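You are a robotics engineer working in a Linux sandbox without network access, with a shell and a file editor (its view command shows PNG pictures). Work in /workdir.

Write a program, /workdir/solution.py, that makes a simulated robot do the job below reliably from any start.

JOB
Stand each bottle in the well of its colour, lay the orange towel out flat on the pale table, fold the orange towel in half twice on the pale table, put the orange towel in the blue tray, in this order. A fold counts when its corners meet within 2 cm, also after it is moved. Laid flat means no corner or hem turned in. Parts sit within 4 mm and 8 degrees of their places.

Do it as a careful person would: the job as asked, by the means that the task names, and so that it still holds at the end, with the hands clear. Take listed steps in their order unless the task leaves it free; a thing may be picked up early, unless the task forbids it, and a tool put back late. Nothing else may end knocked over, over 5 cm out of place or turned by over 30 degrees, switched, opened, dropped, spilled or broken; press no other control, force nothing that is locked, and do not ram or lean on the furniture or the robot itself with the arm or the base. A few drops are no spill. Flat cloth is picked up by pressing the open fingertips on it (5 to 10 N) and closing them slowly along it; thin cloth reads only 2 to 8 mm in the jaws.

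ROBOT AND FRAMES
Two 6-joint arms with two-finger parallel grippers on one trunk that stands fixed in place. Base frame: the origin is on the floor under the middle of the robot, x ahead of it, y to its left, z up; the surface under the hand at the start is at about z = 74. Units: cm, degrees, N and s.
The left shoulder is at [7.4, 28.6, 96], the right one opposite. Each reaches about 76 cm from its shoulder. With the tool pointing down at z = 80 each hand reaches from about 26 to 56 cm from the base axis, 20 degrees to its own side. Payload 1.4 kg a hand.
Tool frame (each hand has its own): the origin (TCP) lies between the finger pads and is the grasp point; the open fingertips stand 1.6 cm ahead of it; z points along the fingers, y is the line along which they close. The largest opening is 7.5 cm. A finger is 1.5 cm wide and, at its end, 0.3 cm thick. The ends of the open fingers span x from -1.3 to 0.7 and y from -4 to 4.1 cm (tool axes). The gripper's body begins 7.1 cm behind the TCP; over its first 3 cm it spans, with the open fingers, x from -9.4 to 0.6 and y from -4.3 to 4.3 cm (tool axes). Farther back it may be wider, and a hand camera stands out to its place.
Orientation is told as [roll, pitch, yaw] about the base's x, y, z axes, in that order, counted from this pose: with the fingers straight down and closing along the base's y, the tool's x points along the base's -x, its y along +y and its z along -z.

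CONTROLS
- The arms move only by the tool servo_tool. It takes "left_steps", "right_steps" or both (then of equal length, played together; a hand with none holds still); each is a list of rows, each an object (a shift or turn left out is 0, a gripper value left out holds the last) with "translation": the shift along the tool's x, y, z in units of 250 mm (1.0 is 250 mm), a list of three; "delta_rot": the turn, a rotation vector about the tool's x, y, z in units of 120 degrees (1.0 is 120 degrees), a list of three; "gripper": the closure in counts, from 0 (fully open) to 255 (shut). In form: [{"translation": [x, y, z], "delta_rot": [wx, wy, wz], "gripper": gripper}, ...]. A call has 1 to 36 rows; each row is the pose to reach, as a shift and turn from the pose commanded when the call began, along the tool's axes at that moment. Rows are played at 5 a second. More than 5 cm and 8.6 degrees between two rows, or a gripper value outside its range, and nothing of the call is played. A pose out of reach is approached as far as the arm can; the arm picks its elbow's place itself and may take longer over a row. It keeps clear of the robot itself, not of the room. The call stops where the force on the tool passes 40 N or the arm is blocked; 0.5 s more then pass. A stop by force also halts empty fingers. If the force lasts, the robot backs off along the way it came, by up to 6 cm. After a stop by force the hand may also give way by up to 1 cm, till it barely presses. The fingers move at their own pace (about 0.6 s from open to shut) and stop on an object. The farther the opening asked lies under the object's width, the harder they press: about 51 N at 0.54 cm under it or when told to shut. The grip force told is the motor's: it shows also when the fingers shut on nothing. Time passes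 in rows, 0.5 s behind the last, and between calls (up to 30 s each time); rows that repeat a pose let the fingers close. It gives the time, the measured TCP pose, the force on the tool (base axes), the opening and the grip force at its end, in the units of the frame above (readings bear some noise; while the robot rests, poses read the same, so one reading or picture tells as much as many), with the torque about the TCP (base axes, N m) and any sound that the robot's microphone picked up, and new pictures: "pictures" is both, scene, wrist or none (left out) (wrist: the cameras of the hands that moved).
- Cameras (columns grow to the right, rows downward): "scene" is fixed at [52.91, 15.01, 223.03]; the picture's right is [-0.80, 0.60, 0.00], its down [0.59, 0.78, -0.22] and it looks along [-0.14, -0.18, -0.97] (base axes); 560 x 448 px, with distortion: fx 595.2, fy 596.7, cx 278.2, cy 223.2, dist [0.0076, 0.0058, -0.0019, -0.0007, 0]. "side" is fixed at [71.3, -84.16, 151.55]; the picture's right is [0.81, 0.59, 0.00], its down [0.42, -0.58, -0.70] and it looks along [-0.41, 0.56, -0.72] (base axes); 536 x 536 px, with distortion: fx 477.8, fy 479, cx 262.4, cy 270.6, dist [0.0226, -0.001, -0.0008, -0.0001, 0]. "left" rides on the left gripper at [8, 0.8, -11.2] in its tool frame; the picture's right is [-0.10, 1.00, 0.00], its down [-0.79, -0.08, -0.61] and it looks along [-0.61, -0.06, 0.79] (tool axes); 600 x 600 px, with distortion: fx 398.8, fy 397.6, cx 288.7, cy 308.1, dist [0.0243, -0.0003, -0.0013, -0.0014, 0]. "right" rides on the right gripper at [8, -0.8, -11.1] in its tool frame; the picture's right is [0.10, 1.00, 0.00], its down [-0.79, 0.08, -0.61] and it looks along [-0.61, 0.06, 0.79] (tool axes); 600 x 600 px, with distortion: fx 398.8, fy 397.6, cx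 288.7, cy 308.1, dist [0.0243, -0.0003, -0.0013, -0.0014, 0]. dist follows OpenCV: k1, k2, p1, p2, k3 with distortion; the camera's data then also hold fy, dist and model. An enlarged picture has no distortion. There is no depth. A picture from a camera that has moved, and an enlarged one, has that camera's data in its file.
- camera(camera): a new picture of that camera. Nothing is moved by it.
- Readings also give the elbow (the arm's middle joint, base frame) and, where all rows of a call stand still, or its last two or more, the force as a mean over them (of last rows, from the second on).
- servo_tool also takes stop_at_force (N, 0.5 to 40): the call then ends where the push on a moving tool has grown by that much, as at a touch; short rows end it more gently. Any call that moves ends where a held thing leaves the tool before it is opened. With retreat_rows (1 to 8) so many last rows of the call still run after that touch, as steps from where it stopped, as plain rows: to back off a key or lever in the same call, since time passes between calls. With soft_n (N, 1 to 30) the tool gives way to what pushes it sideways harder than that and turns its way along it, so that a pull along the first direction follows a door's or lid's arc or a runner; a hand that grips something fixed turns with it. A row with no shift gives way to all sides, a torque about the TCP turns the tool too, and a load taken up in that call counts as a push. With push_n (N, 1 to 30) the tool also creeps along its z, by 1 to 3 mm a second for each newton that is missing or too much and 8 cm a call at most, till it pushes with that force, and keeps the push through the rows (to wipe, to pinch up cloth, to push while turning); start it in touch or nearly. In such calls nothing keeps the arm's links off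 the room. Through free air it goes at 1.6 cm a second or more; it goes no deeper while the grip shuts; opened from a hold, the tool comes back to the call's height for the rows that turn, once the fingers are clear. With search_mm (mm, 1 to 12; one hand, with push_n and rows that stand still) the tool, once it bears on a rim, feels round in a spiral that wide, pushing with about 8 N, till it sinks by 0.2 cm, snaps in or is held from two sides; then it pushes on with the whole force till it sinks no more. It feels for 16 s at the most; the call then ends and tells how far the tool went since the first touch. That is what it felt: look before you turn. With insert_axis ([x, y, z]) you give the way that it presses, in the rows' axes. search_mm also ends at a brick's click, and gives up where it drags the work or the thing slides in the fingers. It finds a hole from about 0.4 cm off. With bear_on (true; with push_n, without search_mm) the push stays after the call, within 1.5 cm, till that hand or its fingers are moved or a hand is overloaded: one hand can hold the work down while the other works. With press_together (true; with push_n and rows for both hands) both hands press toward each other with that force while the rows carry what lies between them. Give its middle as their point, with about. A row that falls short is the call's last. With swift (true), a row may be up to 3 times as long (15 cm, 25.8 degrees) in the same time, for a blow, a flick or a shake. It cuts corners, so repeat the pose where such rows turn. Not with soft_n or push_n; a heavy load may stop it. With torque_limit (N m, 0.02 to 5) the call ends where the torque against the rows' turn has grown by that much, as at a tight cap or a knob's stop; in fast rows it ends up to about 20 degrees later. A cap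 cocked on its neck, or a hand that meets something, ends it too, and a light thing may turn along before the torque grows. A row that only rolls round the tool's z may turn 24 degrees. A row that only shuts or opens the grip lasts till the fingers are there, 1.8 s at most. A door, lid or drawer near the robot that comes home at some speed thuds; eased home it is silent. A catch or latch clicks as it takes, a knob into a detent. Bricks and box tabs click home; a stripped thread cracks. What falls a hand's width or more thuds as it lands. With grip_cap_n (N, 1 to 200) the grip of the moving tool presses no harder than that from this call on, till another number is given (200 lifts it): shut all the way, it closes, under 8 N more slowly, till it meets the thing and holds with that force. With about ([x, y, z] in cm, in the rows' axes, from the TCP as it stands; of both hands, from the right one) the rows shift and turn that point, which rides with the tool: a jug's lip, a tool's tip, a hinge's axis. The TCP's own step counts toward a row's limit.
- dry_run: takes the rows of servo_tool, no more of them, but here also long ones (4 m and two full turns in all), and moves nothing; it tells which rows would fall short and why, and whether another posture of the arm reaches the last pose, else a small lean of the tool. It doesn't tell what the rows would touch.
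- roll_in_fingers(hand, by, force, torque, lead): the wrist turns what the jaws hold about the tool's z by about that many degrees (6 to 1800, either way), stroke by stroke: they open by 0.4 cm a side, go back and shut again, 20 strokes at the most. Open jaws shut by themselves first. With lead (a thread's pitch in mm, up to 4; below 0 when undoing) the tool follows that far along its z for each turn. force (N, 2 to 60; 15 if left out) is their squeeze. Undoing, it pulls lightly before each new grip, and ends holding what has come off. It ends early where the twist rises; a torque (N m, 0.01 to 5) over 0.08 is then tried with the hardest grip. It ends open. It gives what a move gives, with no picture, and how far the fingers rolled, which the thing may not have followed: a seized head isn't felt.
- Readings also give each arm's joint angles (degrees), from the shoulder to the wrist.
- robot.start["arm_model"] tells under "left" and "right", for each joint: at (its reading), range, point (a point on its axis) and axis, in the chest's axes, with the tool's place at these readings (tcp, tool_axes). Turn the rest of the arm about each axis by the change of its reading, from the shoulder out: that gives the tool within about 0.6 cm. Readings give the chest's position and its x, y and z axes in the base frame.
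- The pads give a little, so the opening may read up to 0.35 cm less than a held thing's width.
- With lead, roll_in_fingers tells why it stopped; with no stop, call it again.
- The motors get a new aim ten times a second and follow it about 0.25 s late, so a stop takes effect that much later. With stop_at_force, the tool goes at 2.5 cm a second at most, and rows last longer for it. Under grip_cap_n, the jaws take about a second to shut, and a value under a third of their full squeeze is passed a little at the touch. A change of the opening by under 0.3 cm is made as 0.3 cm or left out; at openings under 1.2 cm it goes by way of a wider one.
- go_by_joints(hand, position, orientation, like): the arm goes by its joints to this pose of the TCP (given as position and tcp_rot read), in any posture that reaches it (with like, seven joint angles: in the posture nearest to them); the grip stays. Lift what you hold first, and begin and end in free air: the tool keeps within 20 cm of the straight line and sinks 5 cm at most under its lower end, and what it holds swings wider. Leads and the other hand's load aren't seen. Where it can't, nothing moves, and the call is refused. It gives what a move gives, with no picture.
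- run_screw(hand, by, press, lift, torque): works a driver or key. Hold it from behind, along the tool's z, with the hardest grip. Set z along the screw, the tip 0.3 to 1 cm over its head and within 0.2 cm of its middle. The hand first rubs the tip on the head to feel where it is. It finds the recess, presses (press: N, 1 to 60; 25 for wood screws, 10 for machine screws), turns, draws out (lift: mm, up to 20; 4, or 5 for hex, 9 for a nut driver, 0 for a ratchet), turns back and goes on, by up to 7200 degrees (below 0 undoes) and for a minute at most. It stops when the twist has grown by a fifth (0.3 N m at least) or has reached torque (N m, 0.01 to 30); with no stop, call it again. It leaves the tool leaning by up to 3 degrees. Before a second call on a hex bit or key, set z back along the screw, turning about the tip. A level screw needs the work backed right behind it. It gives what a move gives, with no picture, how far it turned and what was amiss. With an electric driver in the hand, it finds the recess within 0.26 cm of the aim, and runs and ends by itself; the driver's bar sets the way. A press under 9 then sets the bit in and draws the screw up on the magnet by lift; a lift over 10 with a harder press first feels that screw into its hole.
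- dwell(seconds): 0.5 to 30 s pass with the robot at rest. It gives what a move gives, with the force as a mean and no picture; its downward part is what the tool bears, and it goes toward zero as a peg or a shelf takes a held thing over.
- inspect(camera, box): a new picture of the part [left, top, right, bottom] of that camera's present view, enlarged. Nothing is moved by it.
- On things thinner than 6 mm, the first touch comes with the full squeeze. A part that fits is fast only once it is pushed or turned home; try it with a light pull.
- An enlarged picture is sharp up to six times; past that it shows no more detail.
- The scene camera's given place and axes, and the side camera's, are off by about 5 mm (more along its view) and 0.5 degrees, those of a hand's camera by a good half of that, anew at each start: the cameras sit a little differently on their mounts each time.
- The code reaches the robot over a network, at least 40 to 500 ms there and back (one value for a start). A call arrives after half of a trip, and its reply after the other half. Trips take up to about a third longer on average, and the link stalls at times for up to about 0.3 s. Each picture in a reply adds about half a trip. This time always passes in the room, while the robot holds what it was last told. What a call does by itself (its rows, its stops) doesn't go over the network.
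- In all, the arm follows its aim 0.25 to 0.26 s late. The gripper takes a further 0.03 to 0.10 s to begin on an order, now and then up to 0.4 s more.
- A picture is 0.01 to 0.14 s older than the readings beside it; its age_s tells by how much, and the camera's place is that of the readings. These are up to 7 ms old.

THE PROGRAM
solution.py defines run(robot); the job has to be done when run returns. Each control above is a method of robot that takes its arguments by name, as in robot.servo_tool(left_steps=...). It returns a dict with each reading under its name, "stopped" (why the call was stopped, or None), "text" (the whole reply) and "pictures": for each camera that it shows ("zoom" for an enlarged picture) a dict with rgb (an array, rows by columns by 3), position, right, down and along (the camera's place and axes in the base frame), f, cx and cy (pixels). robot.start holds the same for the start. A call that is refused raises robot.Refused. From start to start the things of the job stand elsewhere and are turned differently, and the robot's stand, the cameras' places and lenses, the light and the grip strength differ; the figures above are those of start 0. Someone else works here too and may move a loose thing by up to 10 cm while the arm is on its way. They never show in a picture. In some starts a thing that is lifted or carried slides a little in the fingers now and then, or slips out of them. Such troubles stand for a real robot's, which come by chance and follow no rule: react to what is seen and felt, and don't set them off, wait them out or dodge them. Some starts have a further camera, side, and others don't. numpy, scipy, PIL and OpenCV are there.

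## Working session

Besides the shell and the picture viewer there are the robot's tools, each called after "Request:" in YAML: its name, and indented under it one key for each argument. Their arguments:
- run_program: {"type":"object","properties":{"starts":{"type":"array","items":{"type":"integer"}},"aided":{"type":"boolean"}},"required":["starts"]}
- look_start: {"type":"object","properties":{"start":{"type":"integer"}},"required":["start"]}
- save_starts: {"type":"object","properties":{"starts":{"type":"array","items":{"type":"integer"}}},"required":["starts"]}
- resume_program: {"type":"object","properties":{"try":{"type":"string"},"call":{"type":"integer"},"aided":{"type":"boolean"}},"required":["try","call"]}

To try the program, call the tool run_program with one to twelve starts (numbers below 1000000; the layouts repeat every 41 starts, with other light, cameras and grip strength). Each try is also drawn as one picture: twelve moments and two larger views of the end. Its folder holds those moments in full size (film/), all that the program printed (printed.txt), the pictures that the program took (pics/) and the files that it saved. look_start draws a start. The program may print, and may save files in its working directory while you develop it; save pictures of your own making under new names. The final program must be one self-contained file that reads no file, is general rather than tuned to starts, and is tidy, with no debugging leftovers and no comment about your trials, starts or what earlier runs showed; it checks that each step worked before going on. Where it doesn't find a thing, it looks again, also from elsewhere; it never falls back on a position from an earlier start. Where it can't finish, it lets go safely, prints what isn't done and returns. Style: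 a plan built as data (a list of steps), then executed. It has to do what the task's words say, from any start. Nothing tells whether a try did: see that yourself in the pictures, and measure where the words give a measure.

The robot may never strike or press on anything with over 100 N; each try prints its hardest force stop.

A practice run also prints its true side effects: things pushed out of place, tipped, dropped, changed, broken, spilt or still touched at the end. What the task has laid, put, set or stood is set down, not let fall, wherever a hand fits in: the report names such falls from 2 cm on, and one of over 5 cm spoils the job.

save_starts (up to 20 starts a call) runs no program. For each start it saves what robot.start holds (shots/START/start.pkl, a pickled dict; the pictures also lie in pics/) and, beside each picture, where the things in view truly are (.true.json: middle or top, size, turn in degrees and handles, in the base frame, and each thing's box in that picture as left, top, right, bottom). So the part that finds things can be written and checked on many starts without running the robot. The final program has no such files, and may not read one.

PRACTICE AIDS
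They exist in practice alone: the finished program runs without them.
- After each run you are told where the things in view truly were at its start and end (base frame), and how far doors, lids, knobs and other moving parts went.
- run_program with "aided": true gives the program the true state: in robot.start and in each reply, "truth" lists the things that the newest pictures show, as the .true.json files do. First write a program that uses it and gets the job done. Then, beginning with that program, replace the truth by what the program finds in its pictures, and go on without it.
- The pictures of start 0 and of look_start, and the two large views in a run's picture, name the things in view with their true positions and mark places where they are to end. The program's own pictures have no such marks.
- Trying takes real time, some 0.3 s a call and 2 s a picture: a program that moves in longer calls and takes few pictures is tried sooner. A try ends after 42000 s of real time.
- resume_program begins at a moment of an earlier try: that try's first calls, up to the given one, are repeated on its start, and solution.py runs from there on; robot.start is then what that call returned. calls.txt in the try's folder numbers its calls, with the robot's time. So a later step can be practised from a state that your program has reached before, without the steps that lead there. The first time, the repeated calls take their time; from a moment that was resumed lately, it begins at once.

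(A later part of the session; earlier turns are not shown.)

View /workdir/viz/a.jpg

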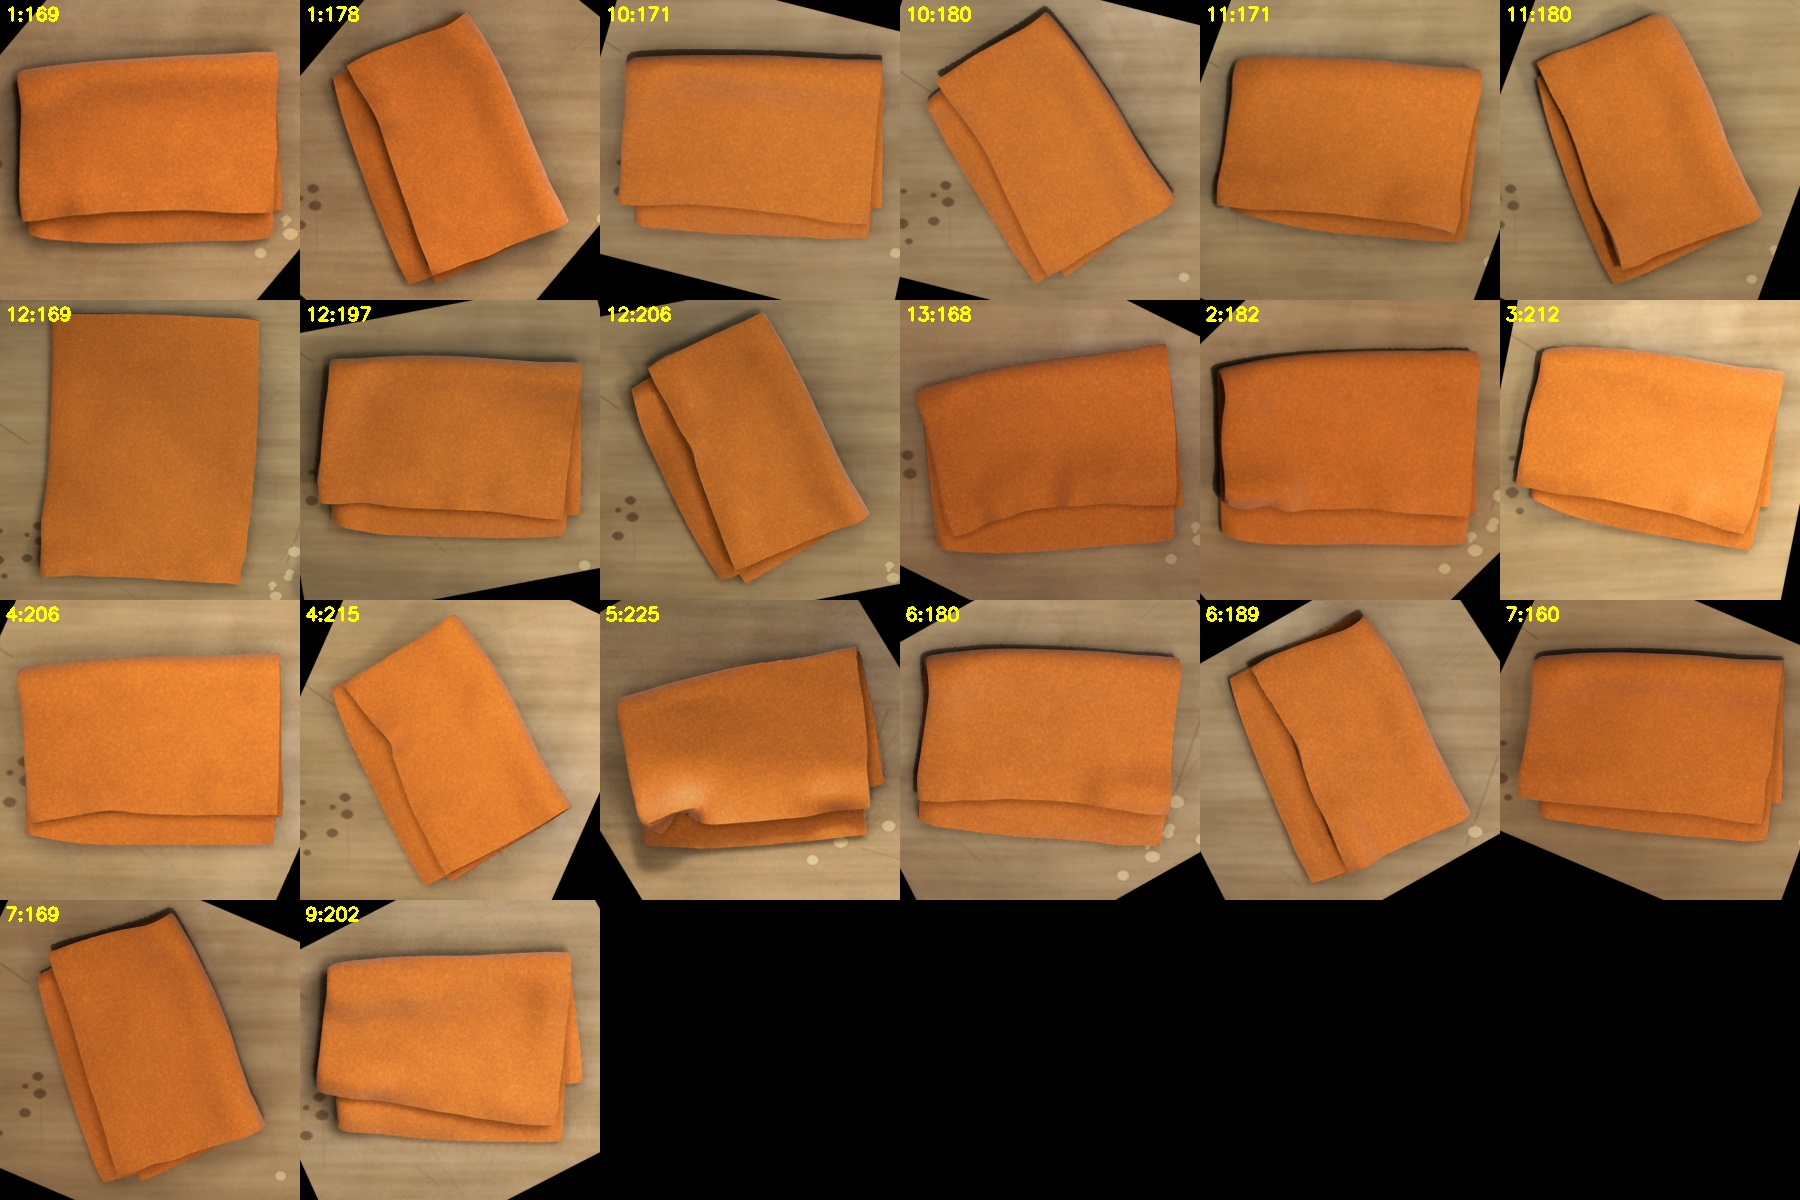

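```bash
cd /workdir
python3 dev/f9.py 068 | cut -c1-190; python3 dev/f9.py 067 | grep -v pat | cut -c1-190
```

```text
068_start1  {'ease': 1, 'stretch': 0.3, 'bite': 2.0, 'high': 12, 'aside': -0.5}
    half  a12 1.4 b12 -2.4 | a34 1.0 b34(unfolded) -2.1
    eased a12 2.7 b12 -2.3 | a34 0.9 b34(unfolded) -2.2   moved [ 0.8  1.4  0.3] [ 0.9  0.1 -0.1] [ 1.1 -0.4 -0.1] [ 1.0 -0.5  0.0]
    [184 337s] [ 2.5 -2.2  0.0] [ 2.7 -0.7  0.4] [ 1.6 -1.2  1.9]  12 3.3 34 1.2 23 1.5 14 1.9 |2.8 1.4 sides [ 22.4  14.6  22.4  13.3] 
    [208 384s] [ 1.5 -2.7  0.5] [ 2.6 -0.4  0.6] [ 2.1 -1.8  1.9]  12 3.1 34 1.5 23 2.5 14 2.8 |2.6 1.1 sides [ 14.7  20.6  15.8  21.8]  STEP put the towel in 
068_start10  {'ease': 1, 'stretch': 0.9, 'bite': 2.0, 'high': 12, 'aside': -3.5}
068_start11  {'ease': 2, 'stretch': 0.9, 'bite': 2.0, 'high': 15, 'aside': -0.5}
    half  a12 0.2 b12 0.6 | a34 0.3 b34(unfolded) -0.6
    eased a12 0.3 b12 0.4 | a34 1.3 b34(unfolded) -3.5   moved [-0.6 -0.4  0.0] [-0.8 -0.5  0.0] [ 3.8 -1.6 -0.4] [ 0.9 -0.6  0.2]
    [167 292s] [ 0.3  0.4  1.0] [  1.0 -24.0   0.7] [ -1.5 -28.7   0.7]  12 0.5 34 5.3 23 24.4 14 28.7 |24.0 29.1 sides [ 19.6  29.1  23.0  29.1]  TROUBLE a layer of the
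068_start12  {'ease': 3, 'stretch': 1.4, 'bite': 2.0, 'high': 15, 'aside': -0.5}
068_start13  {'ease': 1, 'stretch': 0.9, 'bite': 2.0, 'high': 12, 'aside': -0.5}
    half  a12 0.2 b12 0.4 | a34 1.2 b34(unfolded) -0.4
    eased a12 0.0 b12 0.3 | a34 1.2 b34(unfolded) -0.6   moved [ 0.7 -0.7  0.0] [ 0.6 -0.5  0.1] [ 1.4 -0.8  0.0] [ 1.2 -0.8  0.0]
    half  a12 0.0 b12 0.3 | a34 1.2 b34(unfolded) -0.6
    eased a12 0.3 b12 0.2 | a34 1.2 b34(unfolded) -0.6   moved [ 0.3 -0.5  0.0] [ 0.2 -0.8 -0.1] [ 0.6 -0.4  0.0] [ 0.6 -0.4  0.0]
    half  a12 0.3 b12 0.2 | a34 1.2 b34(unfolded) -0.6
    eased a12 0.9 b12 -0.3 | a34 1.2 b34(unfolded) -0.6   moved [ 0.6 -0.1  0.0] [ 0.1 -0.7  0.0] [ 0.1 -0.1  0.0] [ 0.1 -0.1  0.0]
    half  a12 0.9 b12 -0.3 | a34 1.2 b34(unfolded) -0.6
    eased a12 1.0 b12 -0.9 | a34 1.1 b34(unfolded) -0.6   moved [ 0.7 -0.7  0.0] [ 0.1 -0.8  0.1] [ 0.7 -0.4  0.0] [ 0.7 -0.5  0.0]
068_start2  {'ease': 1, 'stretch': 1.4, 'bite': 2.0, 'high': 15, 'aside': -0.5}
    half  a12 0.3 b12 0.0 | a34 -0.7 b34(unfolded) -0.2
    eased a12 0.7 b12 -0.4 | a34 -0.7 b34(unfolded) 0.0   moved [ 0.8 -0.4  0.0] [ 0.4 -0.8 -0.2] [ 1.2 -0.8  0.0] [ 1.4 -0.8  0.0]
    half  a12 0.7 b12 -0.4 | a34 -0.7 b34(unfolded) 0.0
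    eased a12 1.7 b12 -0.6 | a34 -0.6 b34(unfolded) -0.2   moved [ 0.5  1.1  0.1] [ 0.3  0.1  0.1] [ 0.4 -0.3  0.0] [ 0.2 -0.2  0.0]
    [198 312s] [ 1.6 -0.3  0.5] [ 1.3  0.9  2.1] [ 1.7 -1.3  2.0]  12 1.6 34 2.2 23 1.2 14 2.1 |1.5 1.0 sides [ 23.0  15.2  22.4  14.3] 
    [219 340s] [ 0.7  0.8  0.6] [ 0.8  1.7  1.7] [-1.1  0.3  1.7]  12 1.1 34 2.4 23 0.9 14 1.1 |1.9 1.9 sides [ 13.2  14.7  13.2  15.2]  STEP put the towel in 
068_start3  {'ease': 2, 'stretch': 1.4, 'bite': 2.0, 'high': 12, 'aside': -0.5}
    half  a12 0.5 b12 0.6 | a34 -0.7 b34(unfolded) 0.7
    eased a12 0.5 b12 0.4 | a34 -0.5 b34(unfolded) 0.7   moved [-0.2 -0.4  0.0] [-0.4 -0.4  0.0] [ 3.2 -3.0  0.0] [ 3.2 -2.8  0.0]
    eased a12 0.4 b12 0.4 | a34 -0.7 b34(unfolded) 0.4   moved [ 0.0 -0.3  0.0] [-0.2 -0.2  0.0] [ 2.0 -2.3 -0.3] [ 1.7 -2.3  0.1]
068_start4  {'ease': 3, 'stretch': 0.9, 'bite': 2.0, 'high': 12, 'aside': -0.5}
    half  a12 -1.2 b12 -0.1 | a34 0.6 b34(unfolded) -0.6
    eased a12 -0.6 b12 -1.7 | a34 1.2 b34(unfolded) -2.7   moved [ 0.0 -0.2  0.0] [-1.6 -0.8  0.0] [ 3.3 -1.7 -0.1] [ 1.2 -1.1  0.4]
    [219 387s] [-0.4 -1.4  1.2] [ 2.2 -2.5  0.2] [ 1.3 -1.8  1.9]  12 1.5 34 1.2 23 2.9 14 2.2 |3.4 1.7 sides [ 22.3  14.2  22.3  13.5] 
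    [241 429s] [-0.5 -0.3  1.3] [ 1.8 -1.3  0.4] [ 1.4 -2.1  1.2]  12 0.6 34 0.9 23 2.5 14 2.5 |2.2 2.6 sides [ 13.9  20.9  13.3  24.0]  STEP put the towel in 
068_start5  {'ease': 3, 'stretch': 1.4, 'bite': 2.0, 'high': 12, 'aside': -3.5}
    half  a12 -0.4 b12 -0.5 | a34 0.7 b34(unfolded) -0.5
    eased a12 -0.3 b12 -0.5 | a34 0.5 b34(unfolded) -0.6   moved [ 0.6  0.1  0.0] [ 0.6  0.0 -0.1] [ 4.1 -1.8 -0.2] [ 4.0 -2.0  0.0]
    eased a12 -0.4 b12 -0.5 | a34 0.7 b34(unfolded) -0.1   moved [ 0.7  0.2  0.0] [ 0.7  0.2 -0.1] [ 2.4 -1.5 -0.4] [ 2.8 -1.5  0.0]
068_start6  {'ease': 2, 'stretch': 0.3, 'bite': 2.0, 'high': 12, 'aside': -3.5}
    half  a12 0.6 b12 -0.1 | a34 0.3 b34(unfolded) -0.1
    eased a12 0.6 b12 0.0 | a34 0.3 b34(unfolded) -0.3   moved [-0.6 -0.5  0.0] [-0.5 -0.5  0.0] [ 3.3 -2.1  0.0] [ 3.1 -2.1  0.0]
    eased a12 0.5 b12 0.0 | a34 1.0 b34(unfolded) 0.0   moved [-0.6 -0.5  0.0] [-0.5 -0.4  0.0] [ 2.4 -2.0  0.8] [ 2.5 -1.3  0.0]
068_start7  {'ease': 3, 'stretch': 0.3, 'bite': 2.0, 'high': 15, 'aside': -0.5}
    half  a12 -0.5 b12 1.2 | a34 0.9 b34(unfolded) -1.5
    eased a12 0.5 b12 0.0 | a34 1.3 b34(unfolded) -3.7   moved [ 0.0 -0.7 -0.1] [-1.2 -1.7  0.2] [ 3.0 -1.1 -0.1] [ 0.8 -0.7  0.0]
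    [172 325s] [ 0.4  0.2  0.6] [ 1.7 -2.0  1.0] [-0.2 -1.6  2.5]  12 0.4 34 1.9 23 2.5 14 1.6 |2.6 1.9 sides [ 21.6  14.5  22.1  13.4] 
    [193 360s] [-0.1  2.1  0.1] [ 1.1 -1.1  1.2] [ 0.7 -1.4  2.2]  12 2.1 34 0.6 23 3.4 14 1.5 |1.6 3.6 sides [ 11.0  15.3  16.5  19.4]  STEP put the towel in 
068_start9  {'ease': 2, 'stretch': 0.3, 'bite': 2.0, 'high': 12, 'aside': -3.5}
    half  a12 0.5 b12 -0.6 | a34 1.3 b34(unfolded) 0.0
    eased a12 0.5 b12 -0.7 | a34 1.2 b34(unfolded) -0.3   moved [-0.4 -0.6  0.0] [-0.5 -0.6  0.0] [ 3.4 -2.3  0.1] [ 3.1 -2.4  0.0]
    eased a12 0.5 b12 -0.7 | a34 0.6 b34(unfolded) 0.1   moved [-0.3 -0.4  0.0] [-0.4 -0.4  0.0] [ 2.2 -1.6  0.4] [ 2.3 -2.3  0.0]
067_start1  {'peel': 15, 'bite': 2.0, 'high': 9, 'tilt': 10}
    half  a12 0.7 b12 0.5 | a34 0.7 b34(unfolded) -0.8
    [155 296s] [ 0.7  0.6  0.6] [ 0.4  0.9  1.8] [-0.8 -1.4  2.2]  12 0.9 34 2.6 23 0.4 14 1.6 |1.0 2.5 sides [ 21.9  15.2  22.4  14.1]  STEP fold the towel in
    [179 332s] [ 0.3  0.8  0.6] [ 0.5  0.9  1.8] [-0.7 -1.9  2.1]  12 0.9 34 3.0 23 0.2 14 2.0 |1.0 2.8 sides [ 13.6  20.6  15.4  22.5]  STEP put the towel in 
067_start10  {'peel': 20, 'bite': 3.0, 'high': 9, 'tilt': 10}
    half  a12 0.9 b12 0.3 | a34 0.7 b34(unfolded) -0.3
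    [171 322s] [ 0.8  0.3  0.5] [ 0.4  0.2  2.5] [-0.1 -1.5  1.9]  12 0.9 34 1.8 23 0.4 14 1.5 |0.4 2.0 sides [ 21.7  15.0  22.4  14.1]  STEP fold the towel in
    [192 355s] [ 0.9  0.2  0.5] [ 1.5 -1.3  2.1] [ 0.5 -3.3  2.0]  12 0.9 34 2.3 23 1.6 14 3.3 |2.0 3.5 sides [ 13.7  19.8  15.7  22.3]  STEP put the towel in 
067_start11  {'peel': 20, 'bite': 2.5, 'high': 7.3, 'tilt': 10}
    half  a12 0.4 b12 0.2 | a34 0.5 b34(unfolded) -0.5
    [156 283s] [ 0.4  0.2  0.6] [ 0.4 -0.2  1.7] [ 0.3 -1.5  1.8]  12 0.4 34 1.3 23 0.4 14 1.5 |0.4 1.7 sides [ 22.8  13.5  22.7  12.4]  STEP fold the towel in
067_start13  {'peel': 23, 'bite': 3.0, 'high': 9, 'tilt': 10}
    half  a12 0.3 b12 0.3 | a34 0.9 b34(unfolded) -0.6
    [170 302s] [ 1.7  0.9  0.0] [ 1.8  3.9  0.1] [-18.1  -9.9   0.0]  12 1.9 34 24.2 23 3.0 14 20.6 |4.3 22.5 sides [ 22.7  15.3  22.4  13.6]  STEP fold the towel in
067_start16  {'peel': 15, 'bite': 2.0, 'high': 9, 'tilt': 10}
067_start2  {'peel': 15, 'bite': 2.5, 'high': 7.3, 'tilt': 10}
    half  a12 1.1 b12 -1.1 | a34 1.0 b34(unfolded) -1.1
    [169 281s] [ 1.0 -1.0  0.1] [ 0.8  1.0  1.5] [-0.3 -1.3  1.7]  12 1.4 34 2.5 23 2.0 14 1.3 |1.3 1.3 sides [ 22.6  15.6  22.6  14.1]  STEP fold the towel in
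    [190 307s] [ 1.0 -0.6  0.1] [ 1.1  0.6  1.4] [ 0.1 -2.3  1.8]  12 1.2 34 3.0 23 1.2 14 2.3 |1.2 1.9 sides [ 13.9  20.8  15.4  22.3]  STEP put the towel in 
067_start3  {'peel': 20, 'bite': 2.0, 'high': 9, 'tilt': 10}
    half  a12 1.2 b12 0.3 | a34 0.8 b34(unfolded) -0.1
    [156 293s] [ 1.0  0.4  0.6] [ 0.5  1.3  1.6] [-0.3 -0.8  2.2]  12 1.0 34 2.3 23 1.1 14 0.9 |1.4 1.7 sides [ 22.0  15.6  22.4  12.7]  STEP fold the towel in
    [177 327s] [ 0.8  0.5  0.6] [ 0.3  1.5  1.6] [ 0.1 -1.5  2.0]  12 0.9 34 3.0 23 1.1 14 1.5 |1.5 2.1 sides [ 13.7  21.8  14.9  22.1]  STEP put the towel in 
067_start4  {'peel': 23, 'bite': 2.0, 'high': 9, 'tilt': 10}
    half  a12 -1.0 b12 0.5 | a34 0.3 b34(unfolded) -0.8
    [237 431s] [-0.8  0.5  0.5] [-0.5  2.0  1.1] [-0.3 -0.5  2.4]  12 0.9 34 2.5 23 1.5 14 0.6 |2.1 1.1 sides [ 22.4  15.8  22.0  13.9]  STEP fold the towel in
    [259 463s] [-0.4  0.6  0.5] [ 0.1  1.7  1.2] [ 0.2 -0.6  2.2]  12 0.8 34 2.3 23 1.2 14 0.6 |1.7 1.4 sides [ 14.0  21.1  15.7  21.6]  STEP put the towel in 
067_start5  {'peel': 23, 'bite': 2.5, 'high': 7.3, 'tilt': 10}
    half  a12 0.2 b12 0.0 | a34 0.4 b34(unfolded) -0.3
    [167 342s] [ 0.1  0.1  0.6] [ 0.2 -0.2  2.3] [-0.7 -1.7  1.9]  12 0.1 34 1.7 23 0.3 14 1.8 |0.3 2.0 sides [ 21.8  14.8  21.9  14.1]  STEP fold the towel in
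    [189 379s] [ 0.3  0.2  0.6] [ 0.9  0.3  2.0] [-0.1 -2.3  2.1]  12 0.4 34 2.8 23 0.6 14 2.3 |0.9 2.6 sides [ 13.8  20.4  15.6  22.8]  STEP put the towel in 
    [229 450s] [ 0.2  0.1  0.6] [ 0.5  0.0  1.9] [ 0.2 -2.4  2.1]  12 0.2 34 2.5 23 0.3 14 2.5 |0.5 2.5 sides [ 13.9  21.8  13.8  22.4]  STEP put the tray back
067_start7  {'peel': 23, 'bite': 2.5, 'high': 7.3, 'tilt': 10}
    half  a12 0.5 b12 0.3 | a34 0.4 b34(unfolded) -0.6
    [153 296s] [ 0.4  0.3  0.9] [ 0.0  0.5  1.6] [-0.3 -1.6  2.2]  12 0.5 34 2.1 23 0.4 14 1.6 |0.5 2.0 sides [ 21.8  15.1  22.1  13.9]  STEP fold the towel in
    [175 341s] [ 0.4  0.2  0.9] [-0.3 -0.2  1.8] [-1.3 -3.3  2.1]  12 0.4 34 3.2 23 0.8 14 3.5 |0.4 3.9 sides [ 15.0  20.3  16.1  21.9]  STEP put the towel in 
067_start8  {'peel': 15, 'bite': 3.0, 'high': 9, 'tilt': 10}
067_start9  {'peel': 20, 'bite': 3.0, 'high': 9, 'tilt': 10}
    half  a12 -0.3 b12 -1.0 | a34 0.9 b34(unfolded) 0.2
    [186 372s] [ 0.4 -0.5  1.1] [-0.5  1.0  1.0] [-1.5 -2.0  3.0]  12 0.6 34 3.2 23 1.7 14 2.5 |1.1 2.4 sides [ 22.0  15.5  21.9  13.4]  STEP fold the towel in
    [201 395s] [ 0.3 -0.5  1.0] [-0.3  0.7  1.1] [-1.3 -2.3  2.9]  12 0.6 34 3.2 23 1.3 14 2.6 |0.8 2.4 sides [ 20.8  15.4  22.4  13.9]  STEP put the towel in  TROUBLE the right hand
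    [221 429s] [ 0.6 -0.2  0.9] [ 0.1  0.7  1.2] [-1.1 -2.7  2.7]  12 0.6 34 3.6 23 1.1 14 2.9 |0.7 3.0 sides [ 12.1  21.0  14.8  21.8]  STEP put the towel in 
```

```bash
cd /workdir
diff src_bak068/p6_towel_see.py src/p6_towel_see.py; diff src_bak068/p9_job.py src/p9_job.py; diff src_bak068/p7_cloth.py src/p7_cloth.py; sed -n '/^def plan_slide/,/^def plan_middle/p;/^def ease_top/,$p' src_bak068/p8_towel.py
```

```text
90,91c90,91
< def find_far_edge(outline, near, width):
<     """The frame of the edge that stays on the table while the one at near is lifted."""
---
> def find_free_edge(outline, near, width):
>     """The frame of the edge that lies about at near, while the rest of the towel is lifted."""
93c93
<     points = points[local(near, points)[:, 0] > 12]
---
>     points = points[local(near, points)[:, 0] < 14]
95,97c95,97
<         raise Trouble("the towel's far edge is not in sight")
<     guess = Pose(placed(near, [np.percentile(local(near, points)[:, 0], 85), 0, 0]), near.R)
<     points = points[local(guess, points)[:, 0] > -9]
---
>         raise Trouble("the towel's lower edge is not in sight")
>     guess = Pose(placed(near, [np.percentile(local(near, points)[:, 0], 15), 0, 0]), near.R)
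>     points = points[local(guess, points)[:, 0] < 8]
102c102
<         return np.r_[np.maximum(seen[:, 0], abs(seen[:, 1]) - width / 2) / 0.3, values]
---
>         return np.r_[np.maximum(-seen[:, 0], abs(seen[:, 1]) - width / 2) / 0.3, values]
def plan_slide(rig, obstacles, now, goal, spots):
    """The cost and the hands' ways for sliding the towel by two spots on it."""
    twist = wrapped(bearing(goal.R[:, 0]) - bearing(now.R[:, 0]))
    yaw, lean, later = combinations(range(-180, 180, 15), *[range(-30, 31, 15)] * 2)[..., None]
    shares = np.linspace(0, 1, 7)
    frames = Pose(now.p + np.minimum(2 * shares[:, None], 1) * (goal.p - now.p),
                  turn("z", shares * twist) @ now.R)
    R = attitude(yaw + shares * twist, lean + shares * (later - lean))
    ways = {hand: tip_pose(frames.p + frames.R @ at_height(spot, 2 * LAYER), R)
            for hand, spot in zip(HANDS, spots)}
    return best_pair(ways, {
        hand: (np.hypot(lean, later)[:, 0] / 30) ** 2
        + awkwardness(rig, hand, way, obstacles, 6.0).max(1)
        + awkwardness(rig, hand, aloft(chosen(way, np.s_[:, 0])), obstacles, 6.0)
        for hand, way in ways.items()})


def slide_towel(rig, room, now, twists, places, holds):
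    """Press open fingers on the towel and slide it, with the first of these choices that will do."""
    obstacles = room.obstacles()
    lane = plan_lane(obstacles)[1]
    for twist, ahead, spots in itertools.product(twists, places, holds):
        goal = Pose(placed(lane, [ahead, 0, 0]), lane.R @ turn("z", twist))
        cost, ways = plan_slide(rig, obstacles, now, goal, spots)
        dbg("slide", spots, twist, cost, {h: (yaw_of(w.R)[[0, -1]], w.R[[0, -1], 2, 0]) for h, w in ways.items()})  #dbg
        if np.isfinite(cost):
            break
    else:
        raise Trouble("the towel cannot be slid from where it lies")
    hover(rig, {hand: chosen(way, 0) for hand, way in ways.items()}, obstacles, 6.0)
    rig.travel({hand: [chosen(way, 0)] for hand, way in ways.items()}, speed=8, loaded=True)
    rig.travel({hand: [chosen(way, k) for k in (0, 0, 0, *range(len(way.p)))]
                for hand, way in ways.items()}, speed=5, push_n=2)
    rig.move({hand: [shifted(arm.aim, 2.5 * UP)] for hand, arm in rig.arms.items()})


def turn_towel(rig, room):
    """Slide the halved towel round, so that its hems lie to the right."""
    sheet = fit_sheet(room.towel)
    facing = bearing(sheet.pose.R[:, 0]) - 90 * (sheet.sides[0] < sheet.sides[1])
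    slide_towel(rig, room, frame(sheet.pose.p, facing), (-92, -80), (18.5, 15.5),
                [((-7.5, aside), (7.5, -aside)) for aside in (10.5, 7.5)])
    survey_towel(rig, room, 2 * LAYER)


def plan_middle(rig, room, lane):
def ease_top_layer(rig, room, corners):
    hand, obstacles, kind = "right", room.obstacles(), TUNE["ease"]
    far = edge_between(*corners[[3, 2]])
    if kind == 1:
        pinch, pull = Pinch(corners[2] + far.R @ [-4.6, 4.6, 2 * LAYER], bearing(far.R[:, 0]) + 135, 4.2, 0), 1.6
    else:
        pinch, pull = Pinch(corners[1:3].mean(0) + far.R @ [2.1, 2.0, 2 * LAYER], bearing(far.R[:, 0]), 4.2, 0), 0
    cost, poses = plan_pinches(rig, {hand: pinch}, obstacles, 3)
    dbg("ease", cost, yaw_of(poses[hand].R), poses[hand].R[:, 2])  #dbg
    if np.isinf(cost):
        raise Trouble("the towel's hem is out of reach")
    hover(rig, poses, obstacles, pinch.opening)
    confirm_towel(rig, room, hand, pinch.anchor + 0.8 * UP)
    descend(rig, hand, shifted(poses[hand], UP), 0.15)
    pinch_cloth(rig, {hand: pinch}, {hand: shifted(rig.arms[hand].aim, -UP)}, lift=1.2)
    dbg("eased", rig.arms[hand].opening, rig.arms[hand].tip); dbg_hold(rig, True)  #dbg
    aim = rig.arms[hand].aim
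    if pull:
        rig.go(hand, shifted(aim, pull * far.R[:, 0]), speed=3)
        dbg("pulled", rig.arms[hand].tip); dbg_hold(rig)  #dbg
    if kind == 3:
        rig.go(hand, shifted(aim, -1.5 * UP), speed=5, loaded=True)
        widths = np.arange(1.2, 2.9, 0.4)
        rig.move({hand: [shifted(aim, -1.5 * UP - (w - 0.5) / 2 * far.R[:, 0]) for w in widths]}, opening=widths, loaded=True)
        rig.go(hand, shifted(rig.arms[hand].aim, 3 * UP), speed=8)
        if PICS: rig.hand_view(hand)  #dbg
    else:
        let_go(rig, {hand: -heading(pinch.inward)}, obstacles)
    towel = room.towel
    survey_towel(rig, room, 2 * LAYER)
    if kind > 1:
        room.towel = towel


def quarter_towel(rig, room):
    """Lay the halved towel's near edge on its far one.

    The hands turn about the line between them only, or the edge would go slack and ruck up.
    """
    ease_top_layer(rig, room, fit_sheet(room.towel).corners)
    sheet, obstacles = fit_sheet(room.towel), room.obstacles()
    near, width = edge_between(*sheet.corners[:2]), max(sheet.sides[0], sheet.sides[2] - 0.5)
    poses, pinned = take_layers(rig, room, sheet.corners)
    held, span = edge_between(*pinned.values()), norm(pinned["left"] - pinned["right"]) + TUNE["stretch"]

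    def arc(line, *places):
        return [({hand: Pose(placed(line, [ahead, side * span / 2, height]), line.R @ held.R.T @ poses[hand].R)
                  for hand, side in HANDS.items()}, 5) for ahead, height in places]

    carry(rig, arc(held, (2, 6), (6, 8.5)), obstacles, 0.03, speed=12)
    view = rig.look(placed(near, rectangle(30, 34) + [24, 0, 0]))
    far = find_far_edge(find_towel(view, partial(behind_arms, rig), 2 * LAYER), near, sheet.sides[2] + 0.3)
    dbg("far edge", local(edge_between(*sheet.corners[[3, 2]]), far.p), bearing(far.R[:, 0]) - bearing(sheet.corners[3] - sheet.corners[2]) + 90)  #dbg
    dbg_side(rig, 18)  #dbg
    end = edge_between(*(
        placed(far, (pinned[hand] - corner) @ near.R * [-1, 1, 0] + [-short, side * width / 2 - 0.35, 0])
        for (hand, side), corner, short in zip(HANDS.items(), sheet.corners, (0.3, 0.6))))
    carry(rig, arc(end, (-10, 10.5), (-5, 8.5), (-2, 4.5)), obstacles, 0.03, speed=10)
    carry(rig, arc(end, (0, 0.8 + 4 * LAYER)), obstacles, 0.03, speed=5)
    dbg_hold(rig, True)  #dbg
    let_go(rig, dict.fromkeys(HANDS, far.R[:, 0]), obstacles, (2.2, 3.3))
    room.packet_facing = 0.0
    survey_towel(rig, room, 4 * LAYER)


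def has_size(room, across, ahead, ragged=2.4):
    """Whether the towel is a neat rectangle whose sides are within these bounds."""
    sheet = fit_sheet(room.towel)
    least, most = np.transpose(2 * [across, ahead])
    return sheet.ragged < ragged and np.all((least < sheet.sides) & (sheet.sides < most))


def is_turned(room):
    return has_size(room, HALF_LENGTH, WHOLE_WIDTH)


def is_halved(room):
    return has_size(room, WHOLE_WIDTH, HALF_LENGTH) or is_turned(room)


def is_quartered(room, ragged=2.4):
    return has_size(room, HALF_LENGTH, HALF_WIDTH, ragged) or has_size(room, HALF_WIDTH, HALF_LENGTH, ragged)


def is_stowed(room):
    inside = np.all(abs(local(room.tray, room.towel.points))[:, :2] < TRAY_SIZE[:2] / 2)
    return inside and is_quartered(room, 4)


def tray_walls(tray):
    length, width, height = TRAY_SIZE
    return [slab(shifted(tray, tray.R @ [x * length / 2, y * width / 2, 0]),
                 np.array([abs(y) * length, abs(x) * width, height]) + 0.2)
            for x, y in ((1, 0), (-1, 0), (0, 1), (0, -1))]


def take_spine(rig, room, spine):
    """Nip the folded towel's second crease like a book's spine; gives the hand's yaw to it.

    A deeper bite would take in more of the upper half than of the lower, and drag it askew.
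    """
    hand, obstacles, widths = "right", room.obstacles(), np.r_[np.arange(6.5, 1.2, -0.5), 0]
    pinch = Pinch(placed(spine, [TUNE["bite"], TUNE["aside"], 5.8]), bearing(spine.R[:, 0]), widths[0], 56.0)
    later = Pose(spine.p + [0, -15, 5], turn("yz", [pinch.tilt, 60]))
    cost, poses = plan_pinches(rig, {hand: pinch}, obstacles, 4, {hand: joined(later, inverted(spine))})
    dbg("spine", cost, yaw_of(poses[hand].R), poses[hand].R[:, 2])  #dbg
    if np.isinf(cost):
        raise Trouble("the folded towel is out of reach")
    hover(rig, poses, obstacles, pinch.opening)
    confirm_towel(rig, room, hand, spine.p + 3.5 * UP)
    descend(rig, hand, poses[hand], 0.2)
    aim = rig.arms[hand].aim
    rig.move({hand: [closed_to(pinch, aim, max(width, 1)) for width in widths]}, opening=widths)
    check_hold(rig, [hand])
    dbg_hold(rig)  #dbg
    return yaw_to_cloth(pinch, aim)


def put_in_tray(rig, room):
    """Tow the folded towel over the tray's rim by its spine: hanging free would fan out its corners."""
    corners = fit_sheet(room.towel).corners
    spine = max((edge_between(corners[k - 1], corners[k]) for k in range(4)),
                key=lambda edge: edge.R[:, 0] @ heading(room.packet_facing))
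    yaw = take_spine(rig, room, spine)
    middle = Pose(placed(spine, [7.3, 0, 0]), spine.R)

    def towed(line, ahead, height, tilt):
        R = line.R @ attitude(yaw, 0, -np.sign(yaw) * tilt)
        return {"right": Pose(placed(line, [ahead - 5.8, TUNE["aside"], height]), R)}, 12

    for _ in range(3):
        tray = room.tray
        goal = frame(tray.p, 90 + 0.65 * bearing(tray.R[:, 0]))
        way, twist = placed(goal, [25, 0, 0]) - middle.p, turn_vector(goal.R @ middle.R.T)
        # The towel is pulled as early in its turn as can be, and pushed as late.
        frames = [Pose(middle.p + np.minimum(share * way, share ** 2 * way),
                       turn_by(share * twist) @ middle.R) for share in np.linspace(0, 1, 5)]
        room.packet_facing, middle = 60, frames[-1]
        carry(rig, [towed(line, 0, 2.6, 20) for line in frames], room.obstacles(), speed=5)
        survey_tray(rig, room)
        if norm(room.tray.p - tray.p) < 2:
            break
    obstacles, room.packet_facing = room.obstacles(but=["tray"]) + tray_walls(room.tray), 90
    high = TUNE["high"]
    carry(rig, [towed(goal, 21.3, high, 10)], obstacles, speed=7); dbg_side(rig, 18)  #dbg
    carry(rig, [towed(goal, 15, high + 0.5, 6)], obstacles, speed=7); dbg_side(rig, 18)  #dbg
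    carry(rig, [towed(goal, 7.5, high, 6)], obstacles, speed=7)
    dbg_side(rig, 18)  #dbg
    carry(rig, [towed(goal, *place) for place in ((4, 0.6 * high, 6), (0, 2.6, 10))], obstacles, speed=7)
    dbg_side(rig, 18)  #dbg
    rig.set_jaws(["right"], [1.5, 2.5, 3.5, 4.5])
    survey_towel(rig, room, 4 * LAYER)
```

```bash
cd /workdir && cat dev/w.sh dev/w1.py; sed -n '/^def awkwardness/,/^def /p;/^def clearance/,/^def /p;/^def tightness/,/^def /p' src/p2_reach.py; grep -n "^def \|^class \|    def " src/p1_base.py src/p2_reach.py src/p4_see.py | cut -d: -f3- | tr -s ' ' | tr '\n' ';' | cut -c1-6000
```

```text
#!/bin/bash
export OMP_NUM_THREADS=1 OPENBLAS_NUM_THREADS=1; cd /workdir
(python3 dev/w1.py $(seq 0 14) > /tmp/a.txt 2>&1 & python3 dev/w1.py $(seq 15 29) > /tmp/b.txt 2>&1; wait); cat /tmp/a.txt /tmp/b.txt | awk '/!!/{n++; if(n<=2)print; next}{if(n||$0!~/\[\]/)print;n=0}' | cut -c1-200
# offline: towel motions with ideal perception
import sys,time,os; sys.path.insert(0,'/workdir/dev');os.chdir('/tmp')
from b1 import *
from v import views
def sheet(pose,l,w):
    r=placed(pose,rectangle(l,w));P=np.vstack([np.linspace(a,b,int(norm(a-b)*4),endpoint=False) for a,b in zip(r,np.roll(r,-1,0))]);return Outline(P,np.ones(len(P),bool))
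v=[v for v in views('006_start7') if v.n==26][0];heap=find_towel(v,lambda P:P[:,0]<0)
S={}
sol.VERBOSE=os.environ.get("V")
sol.survey_towel=lambda rig,room,h=0:(raise_hands(rig,room.obstacles()),clear_view(rig,WORK_AREA.points(),room.obstacles()))
sol.confirm_towel=lambda *a:0;sol.survey_tray=lambda *a:0
sol.find_far_edge=lambda o,near,w:Pose(placed(near,[44 if w==TOWEL_WIDTH else 39 if near.R[0,0]<0 else 30,0,0]),near.R)
sol.find_free_edge=lambda o,near,w:Pose(placed(near,[2,0,0]),near.R);sol.find_crease=lambda *a:np.zeros(2);sol.find_towel=lambda *a:room.towel
_carry=sol.carry
def carry2(rig,st,ob,*a,**k):
    if 'stop_at_force' in k:
        t,f=st[0];m=(t['left'].p+t['right'].p)/2;sp=next(S['spans']);st=[({h:Pose(m+unit(p.p-m)*sp/2,p.R) for h,p in t.items()},f)]
    _carry(rig,st,ob,*a,**k)
sol.carry=carry2
_sl=sol.slide_towel
def sl(rig,room,now,t,p,h):
    _sl(rig,room,now,t,p,h);room.towel=sheet(Pose(placed(lane,[16.3,0,0]),lane.R),44.8,29.3) if len(h[0])>1 else sheet(Pose(placed(lane,[15,0,0]),lane.R@turn('z',-72)),14.8,22.2)
sol.slide_towel=sl
_catch=sol.catch_lowest
def catch2(*a): _catch(*a);S['L'].pop(0)
sol.catch_lowest=catch2
Rig.hand_view=lambda r,h:r.arms[h].camera_pose(r.arms[h].read,r.arms[h].errors)
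sol.sight_lowest=lambda cam:(cam.p,unit(max((a.tip for a in rig.arms.values()),key=lambda p:p[2])-S['L'][0]*UP+(3+s%4)*heading(s*77)-cam.p))
_ex=sol.exchange_corner
def ex(rig,room,lane,yaws,hand): S['side']=HANDS[hand];r=_ex(rig,room,lane,yaws,hand);S['side']=0;return r
sol.exchange_corner=ex
_tr=sol.trail_corner
def tr(rig,room,lane,hand): S['trail']=HANDS[hand];r=_tr(rig,room,lane,hand);S['trail']=0;return r
sol.trail_corner=tr
_dbg=sol.dbg
def dbg2(*a):
    _dbg(*a)
    if a[0]=='MISHAP': out.append(str(a[1]))
sol.dbg=dbg2
Rig.look=lambda s,p:None
sol.PICS=False;sol._true_towel=lambda:''
for s in map(int,sys.argv[1:]) if sys.argv[1:] else range(30):
    room=true_room(s);room.bottles={c:room.over_well(c,-WELL_DEPTH) for c in COLOURS};F=Fake(s);rig=Rig(F)
    room.tray=frame(room.tray.p,(bearing(room.tray.R[:,0])+90)%180-90);out=[];t0=time.time()
    def do(n,f):
        if os.environ.get('ONLY') and n not in os.environ['ONLY'].split(','): return
        try: sol.survey_towel(rig,room);f()
        except Trouble as e: out.append((n,str(e)))
    by=0 if spare_room(room)>3.6 else next((by for by in (3, 4.5, 6, 7.5, 9) if spare_room(room, by) > 4.3), 10)
    if by: do('push',lambda:push_tray(rig,room,by));room.tray=shifted(room.tray,-by*room.tray.R[:,1])
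    gap,lane=plan_lane(room.obstacles())
    room.towel=heap._replace(points=heap.points-heap.points.mean(0)+at_height(common.truth(s)['orange towel']['centre'],74))
    def diamond(p,f): return sheet(frame(placed(lane,p)+7*heading(bearing(lane.R[:,0])+f),bearing(lane.R[:,0])+f+45),10,10)
    sol.find_towel=lambda *a:diamond([31+s%3,6*S['trail'],0],140+s%5*20) if S.get('trail') else diamond([6+s%3*3,S['side']*(14-s%4*2),0],-45*S['side']) if S.get('side') else room.towel
    seq=iter([diamond([6+s%3*3,-14+s%4*2,0],45)]);S['spans']=iter([25]);S['L']=[50] if s%2 else [28+s%5*4,50,51]
    do('short',lambda:flatten_towel(rig,room))
    seq=iter([diamond([8,-12,0],45)]*2);S['spans']=iter([42,25]);S['L']=[30+s%5*3,44,50,49,50] if s%2 else [52,49]
    room.towel=sheet(frame(placed(lane,[36,-8,0]),30),20,20);room.laid=shake_out;do('far',lambda:flatten_towel(rig,room))
    room.laid=None;seq=iter([])
    room.towel=sheet(Pose(placed(lane,[24,0,0]),lane.R),32,29.3)
    do('shake1',lambda:flatten_towel(rig,room))
    room.laid=shake_out;do('draw',lambda:flatten_towel(rig,room))
    room.towel=sheet(Pose(placed(lane,[20.2,0,0]),lane.R),44.8,29.8);do('fold1',lambda:halve_towel(rig,room))
    room.towel=sheet(Pose(placed(lane,[19,0,0]),lane.R),22.2,29.8);do('turn',lambda:turn_towel(rig,room))
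    R=lane.R@turn('z',5)
    room.towel=sheet(Pose(placed(lane,[18.5,-0.5,0]),R),29.8,22.2);F.hold=0.8;do("fold2",lambda:quarter_towel(rig,room))
    room.towel=sheet(Pose(placed(lane,[13,0,0]),R),14.8,22.2);F.hold=1;room.packet_facing=180;do('put',lambda:put_in_tray(rig,room))
    if by: do('back',lambda:push_tray(rig,room,-by))
    print(s,by,'gap %.1f'%gap,lane.p[:2],bearing(lane.R[:,0]).round(),out,'%.0fs sim %.0fs cpu'%(F.t,time.time()-t0),flush=True)
def clearance(hand, poses, obstacles, opening=None, other=None):
    """For each pose, the least gap to the table, the obstacles, the robot and the other hand."""
    centres, radii = arm_balls(hand, poses, hand_balls(opening))
    gaps = [box_distance(box, centres) - radii for box in OWN_BODY + obstacles]
    gaps.append((centres[..., 2] - TABLE_Z - radii)[..., -7 - len(HAND_BULK):])
    near = centres[..., :-7, :] - shoulder(hand)
    for link in (centres[..., -1:, :] - shoulder(hand), -10 * UP):
        share = np.clip((near * link).sum(-1) / (link * link).sum(-1), 0, 1)
        gaps.append(norm(near - share[..., None] * link) - ARM_RADIUS - radii[:-7])
    if other is not None:
        centres, radii = arm_balls(hand, poses, HAND_ROOM)
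        others, sizes = arm_balls(opposite(hand), other, HAND_ROOM)
        gaps.append((norm(centres[..., None, :] - others) - sizes).min(-1) - radii)
    return np.min([gap.min(-1) for gap in gaps], axis=0)


def opposite(hand):
def tightness(gap):
    return np.where(gap > 0.15, 5 * np.clip(1 - gap / 2.5, 0, 1) ** 2, np.inf)


def awkwardness(rig, hand, poses, obstacles, opening=None, other=None):
def awkwardness(rig, hand, poses, obstacles, opening=None, other=None):
    """A cost for each pose that rises near obstacles and the joints' ends, to infinity."""
    slack = rig.arms[hand].slack(poses)
    cost = np.where(slack > 1.5, 4 * np.clip(1 - slack / 14, 0, 1) ** 2, np.inf)
    fit = np.isfinite(cost)
    if fit.any():
        cost[fit] += tightness(clearance(hand, chosen(poses, fit), obstacles, opening, other))
    return cost


def swing(hand, a, b, count):
class Trouble(Exception):;def turn(axes, degrees):;def turn_by(vector):;def turn_vector(matrix):;def norm(v):;def unit(v):;def heading(degrees):;def bearing(v):;def wrapped(degrees):;def at_height(p, z):;def attitude(yaw, lean=0.0, side=0.0):;def yaw_of(R):;def combinations(*values):;def tip_pose(tip, R):;def frame(origin, facing):;def shifted(pose, by):;def placed(pose, points):;def chosen(poses, index):;def stacked(poses):;def local(pose, points):;def circle(radius, z=0.0, count=24):;def rectangle(length, width):;def shoulder(hand):;def skeleton(hand, q):; def link(length, degrees):;def forward(hand, q):;def inverse(hand, pose):;def joint_slack(q):;def joint_errors(q, errors):;class Arm:; def __init__(self, hand, reading):; def take(self, reading):; def truly(self, pose, errors=None):; def joints_for(self, pose):; def slack(self, pose):; def command(self, pose):; def camera_pose(self, read, errors):; def pose(self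):; def aim(self):; def tip(self):; def between(self, a, b, fractions):;class Grid:; def __init__(self, low, high, step):; def around(cls, centre, radius, step):; def point(self, cells, z=TABLE_Z):; def points(self, z=TABLE_Z):; def corners(self, z=TABLE_Z):; def pixel(self, points):;class View:; def __init__(self, rgb, K, pose):; def of(cls, picture):; def pixel(self, points):; def ray(self, pixels):; def point(self, pixels, z):; def table_points(self):; def shows(self, points, border=0):; def from_above(self, image, grid, z=TABLE_Z):;def sample(image, pixels):;def blurred(image, sigma):;def morph(mask, operation, radius):;def hull_mask(shape, pixels):;def patches(mask, least=1):;class Rig:; def __init__(self, robot):; def call(self, control, **arguments):; def look(self, points):; def look_around(self, centre, radius):; def hand_view(self, hand):; def commands(self, ways, speed):; def told(hand, goal, count):; def excess(leg):; def steps(self, hand, poses, openings=None):; def move(self, ways, speed=23.0, opening=None, rest=0, loaded=False, **options):; def travel(self, ways, **options):; def go(self, hand, *poses, **options):; def settle(self, hand, goal, tolerance):; def set_jaws(self, hands, opening, **options):; def allows(self, hand, poses):;def ball(centre, radius):;def box_distance(box, points):;def hand_balls(opening=None):;def arm_balls(hand, poses, balls):;def clearance(hand, poses, obstacles, opening=None, other=None):;def opposite(hand):;def tightness(gap):;def awkwardness(rig, hand, poses, obstacles, opening=None, other=None):;def swing(hand, a, b, count):;def route(rig, hand, goal, obstacles):; def risk(way):;def approach(rig, goals, obstacles, **options):; def ways(hands):; def astray(hand):;def descend(rig, hand, goal, tolerance):;def raise_hands(rig, obstacles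, hands=tuple(HANDS)):;def make_way(rig, hand, obstacles):;def hidden_by(hand, pose, eye, points):;def behind_arms(rig, points):;def clear_view(rig, points, obstacles, hands=tuple(HANDS)):;def tint(view):;def coloured(view, colour):;def mask_from_above(view, mask, grid, z=TABLE_Z):;def broad_patches(view, colour):;def wooden(view):;def moved(pose, change):;def fit_outline(view, mask, shape, guess, spread, hidden=None):; def misses(values):;def ring_masks(view, grid, z):;def find_holder(view):;def fit_holder(view, holder):; def off_ring(values):;def bottle_mask(view, colour, holder, region, barred=False):;def lying_pose(spot, facing):;def stands(bottle):;def refit_bottle(view, mask, guess, hidden=None):;def shows_seated(view, room, colour):;def find_bottle(view, room, colour):;def find_board(view, holder):;def find_wall(view):; def support(line):;def find_tray(view, hidden):;def slab(pose, size, rounding=0.0):;class Room:; def __init__(self):; def off_towel(self, points):; def ground(self, point):; def over_well(self, colour, height, facing=0):; def seated(self, colour):; def obstacles(self, but=()):;
```

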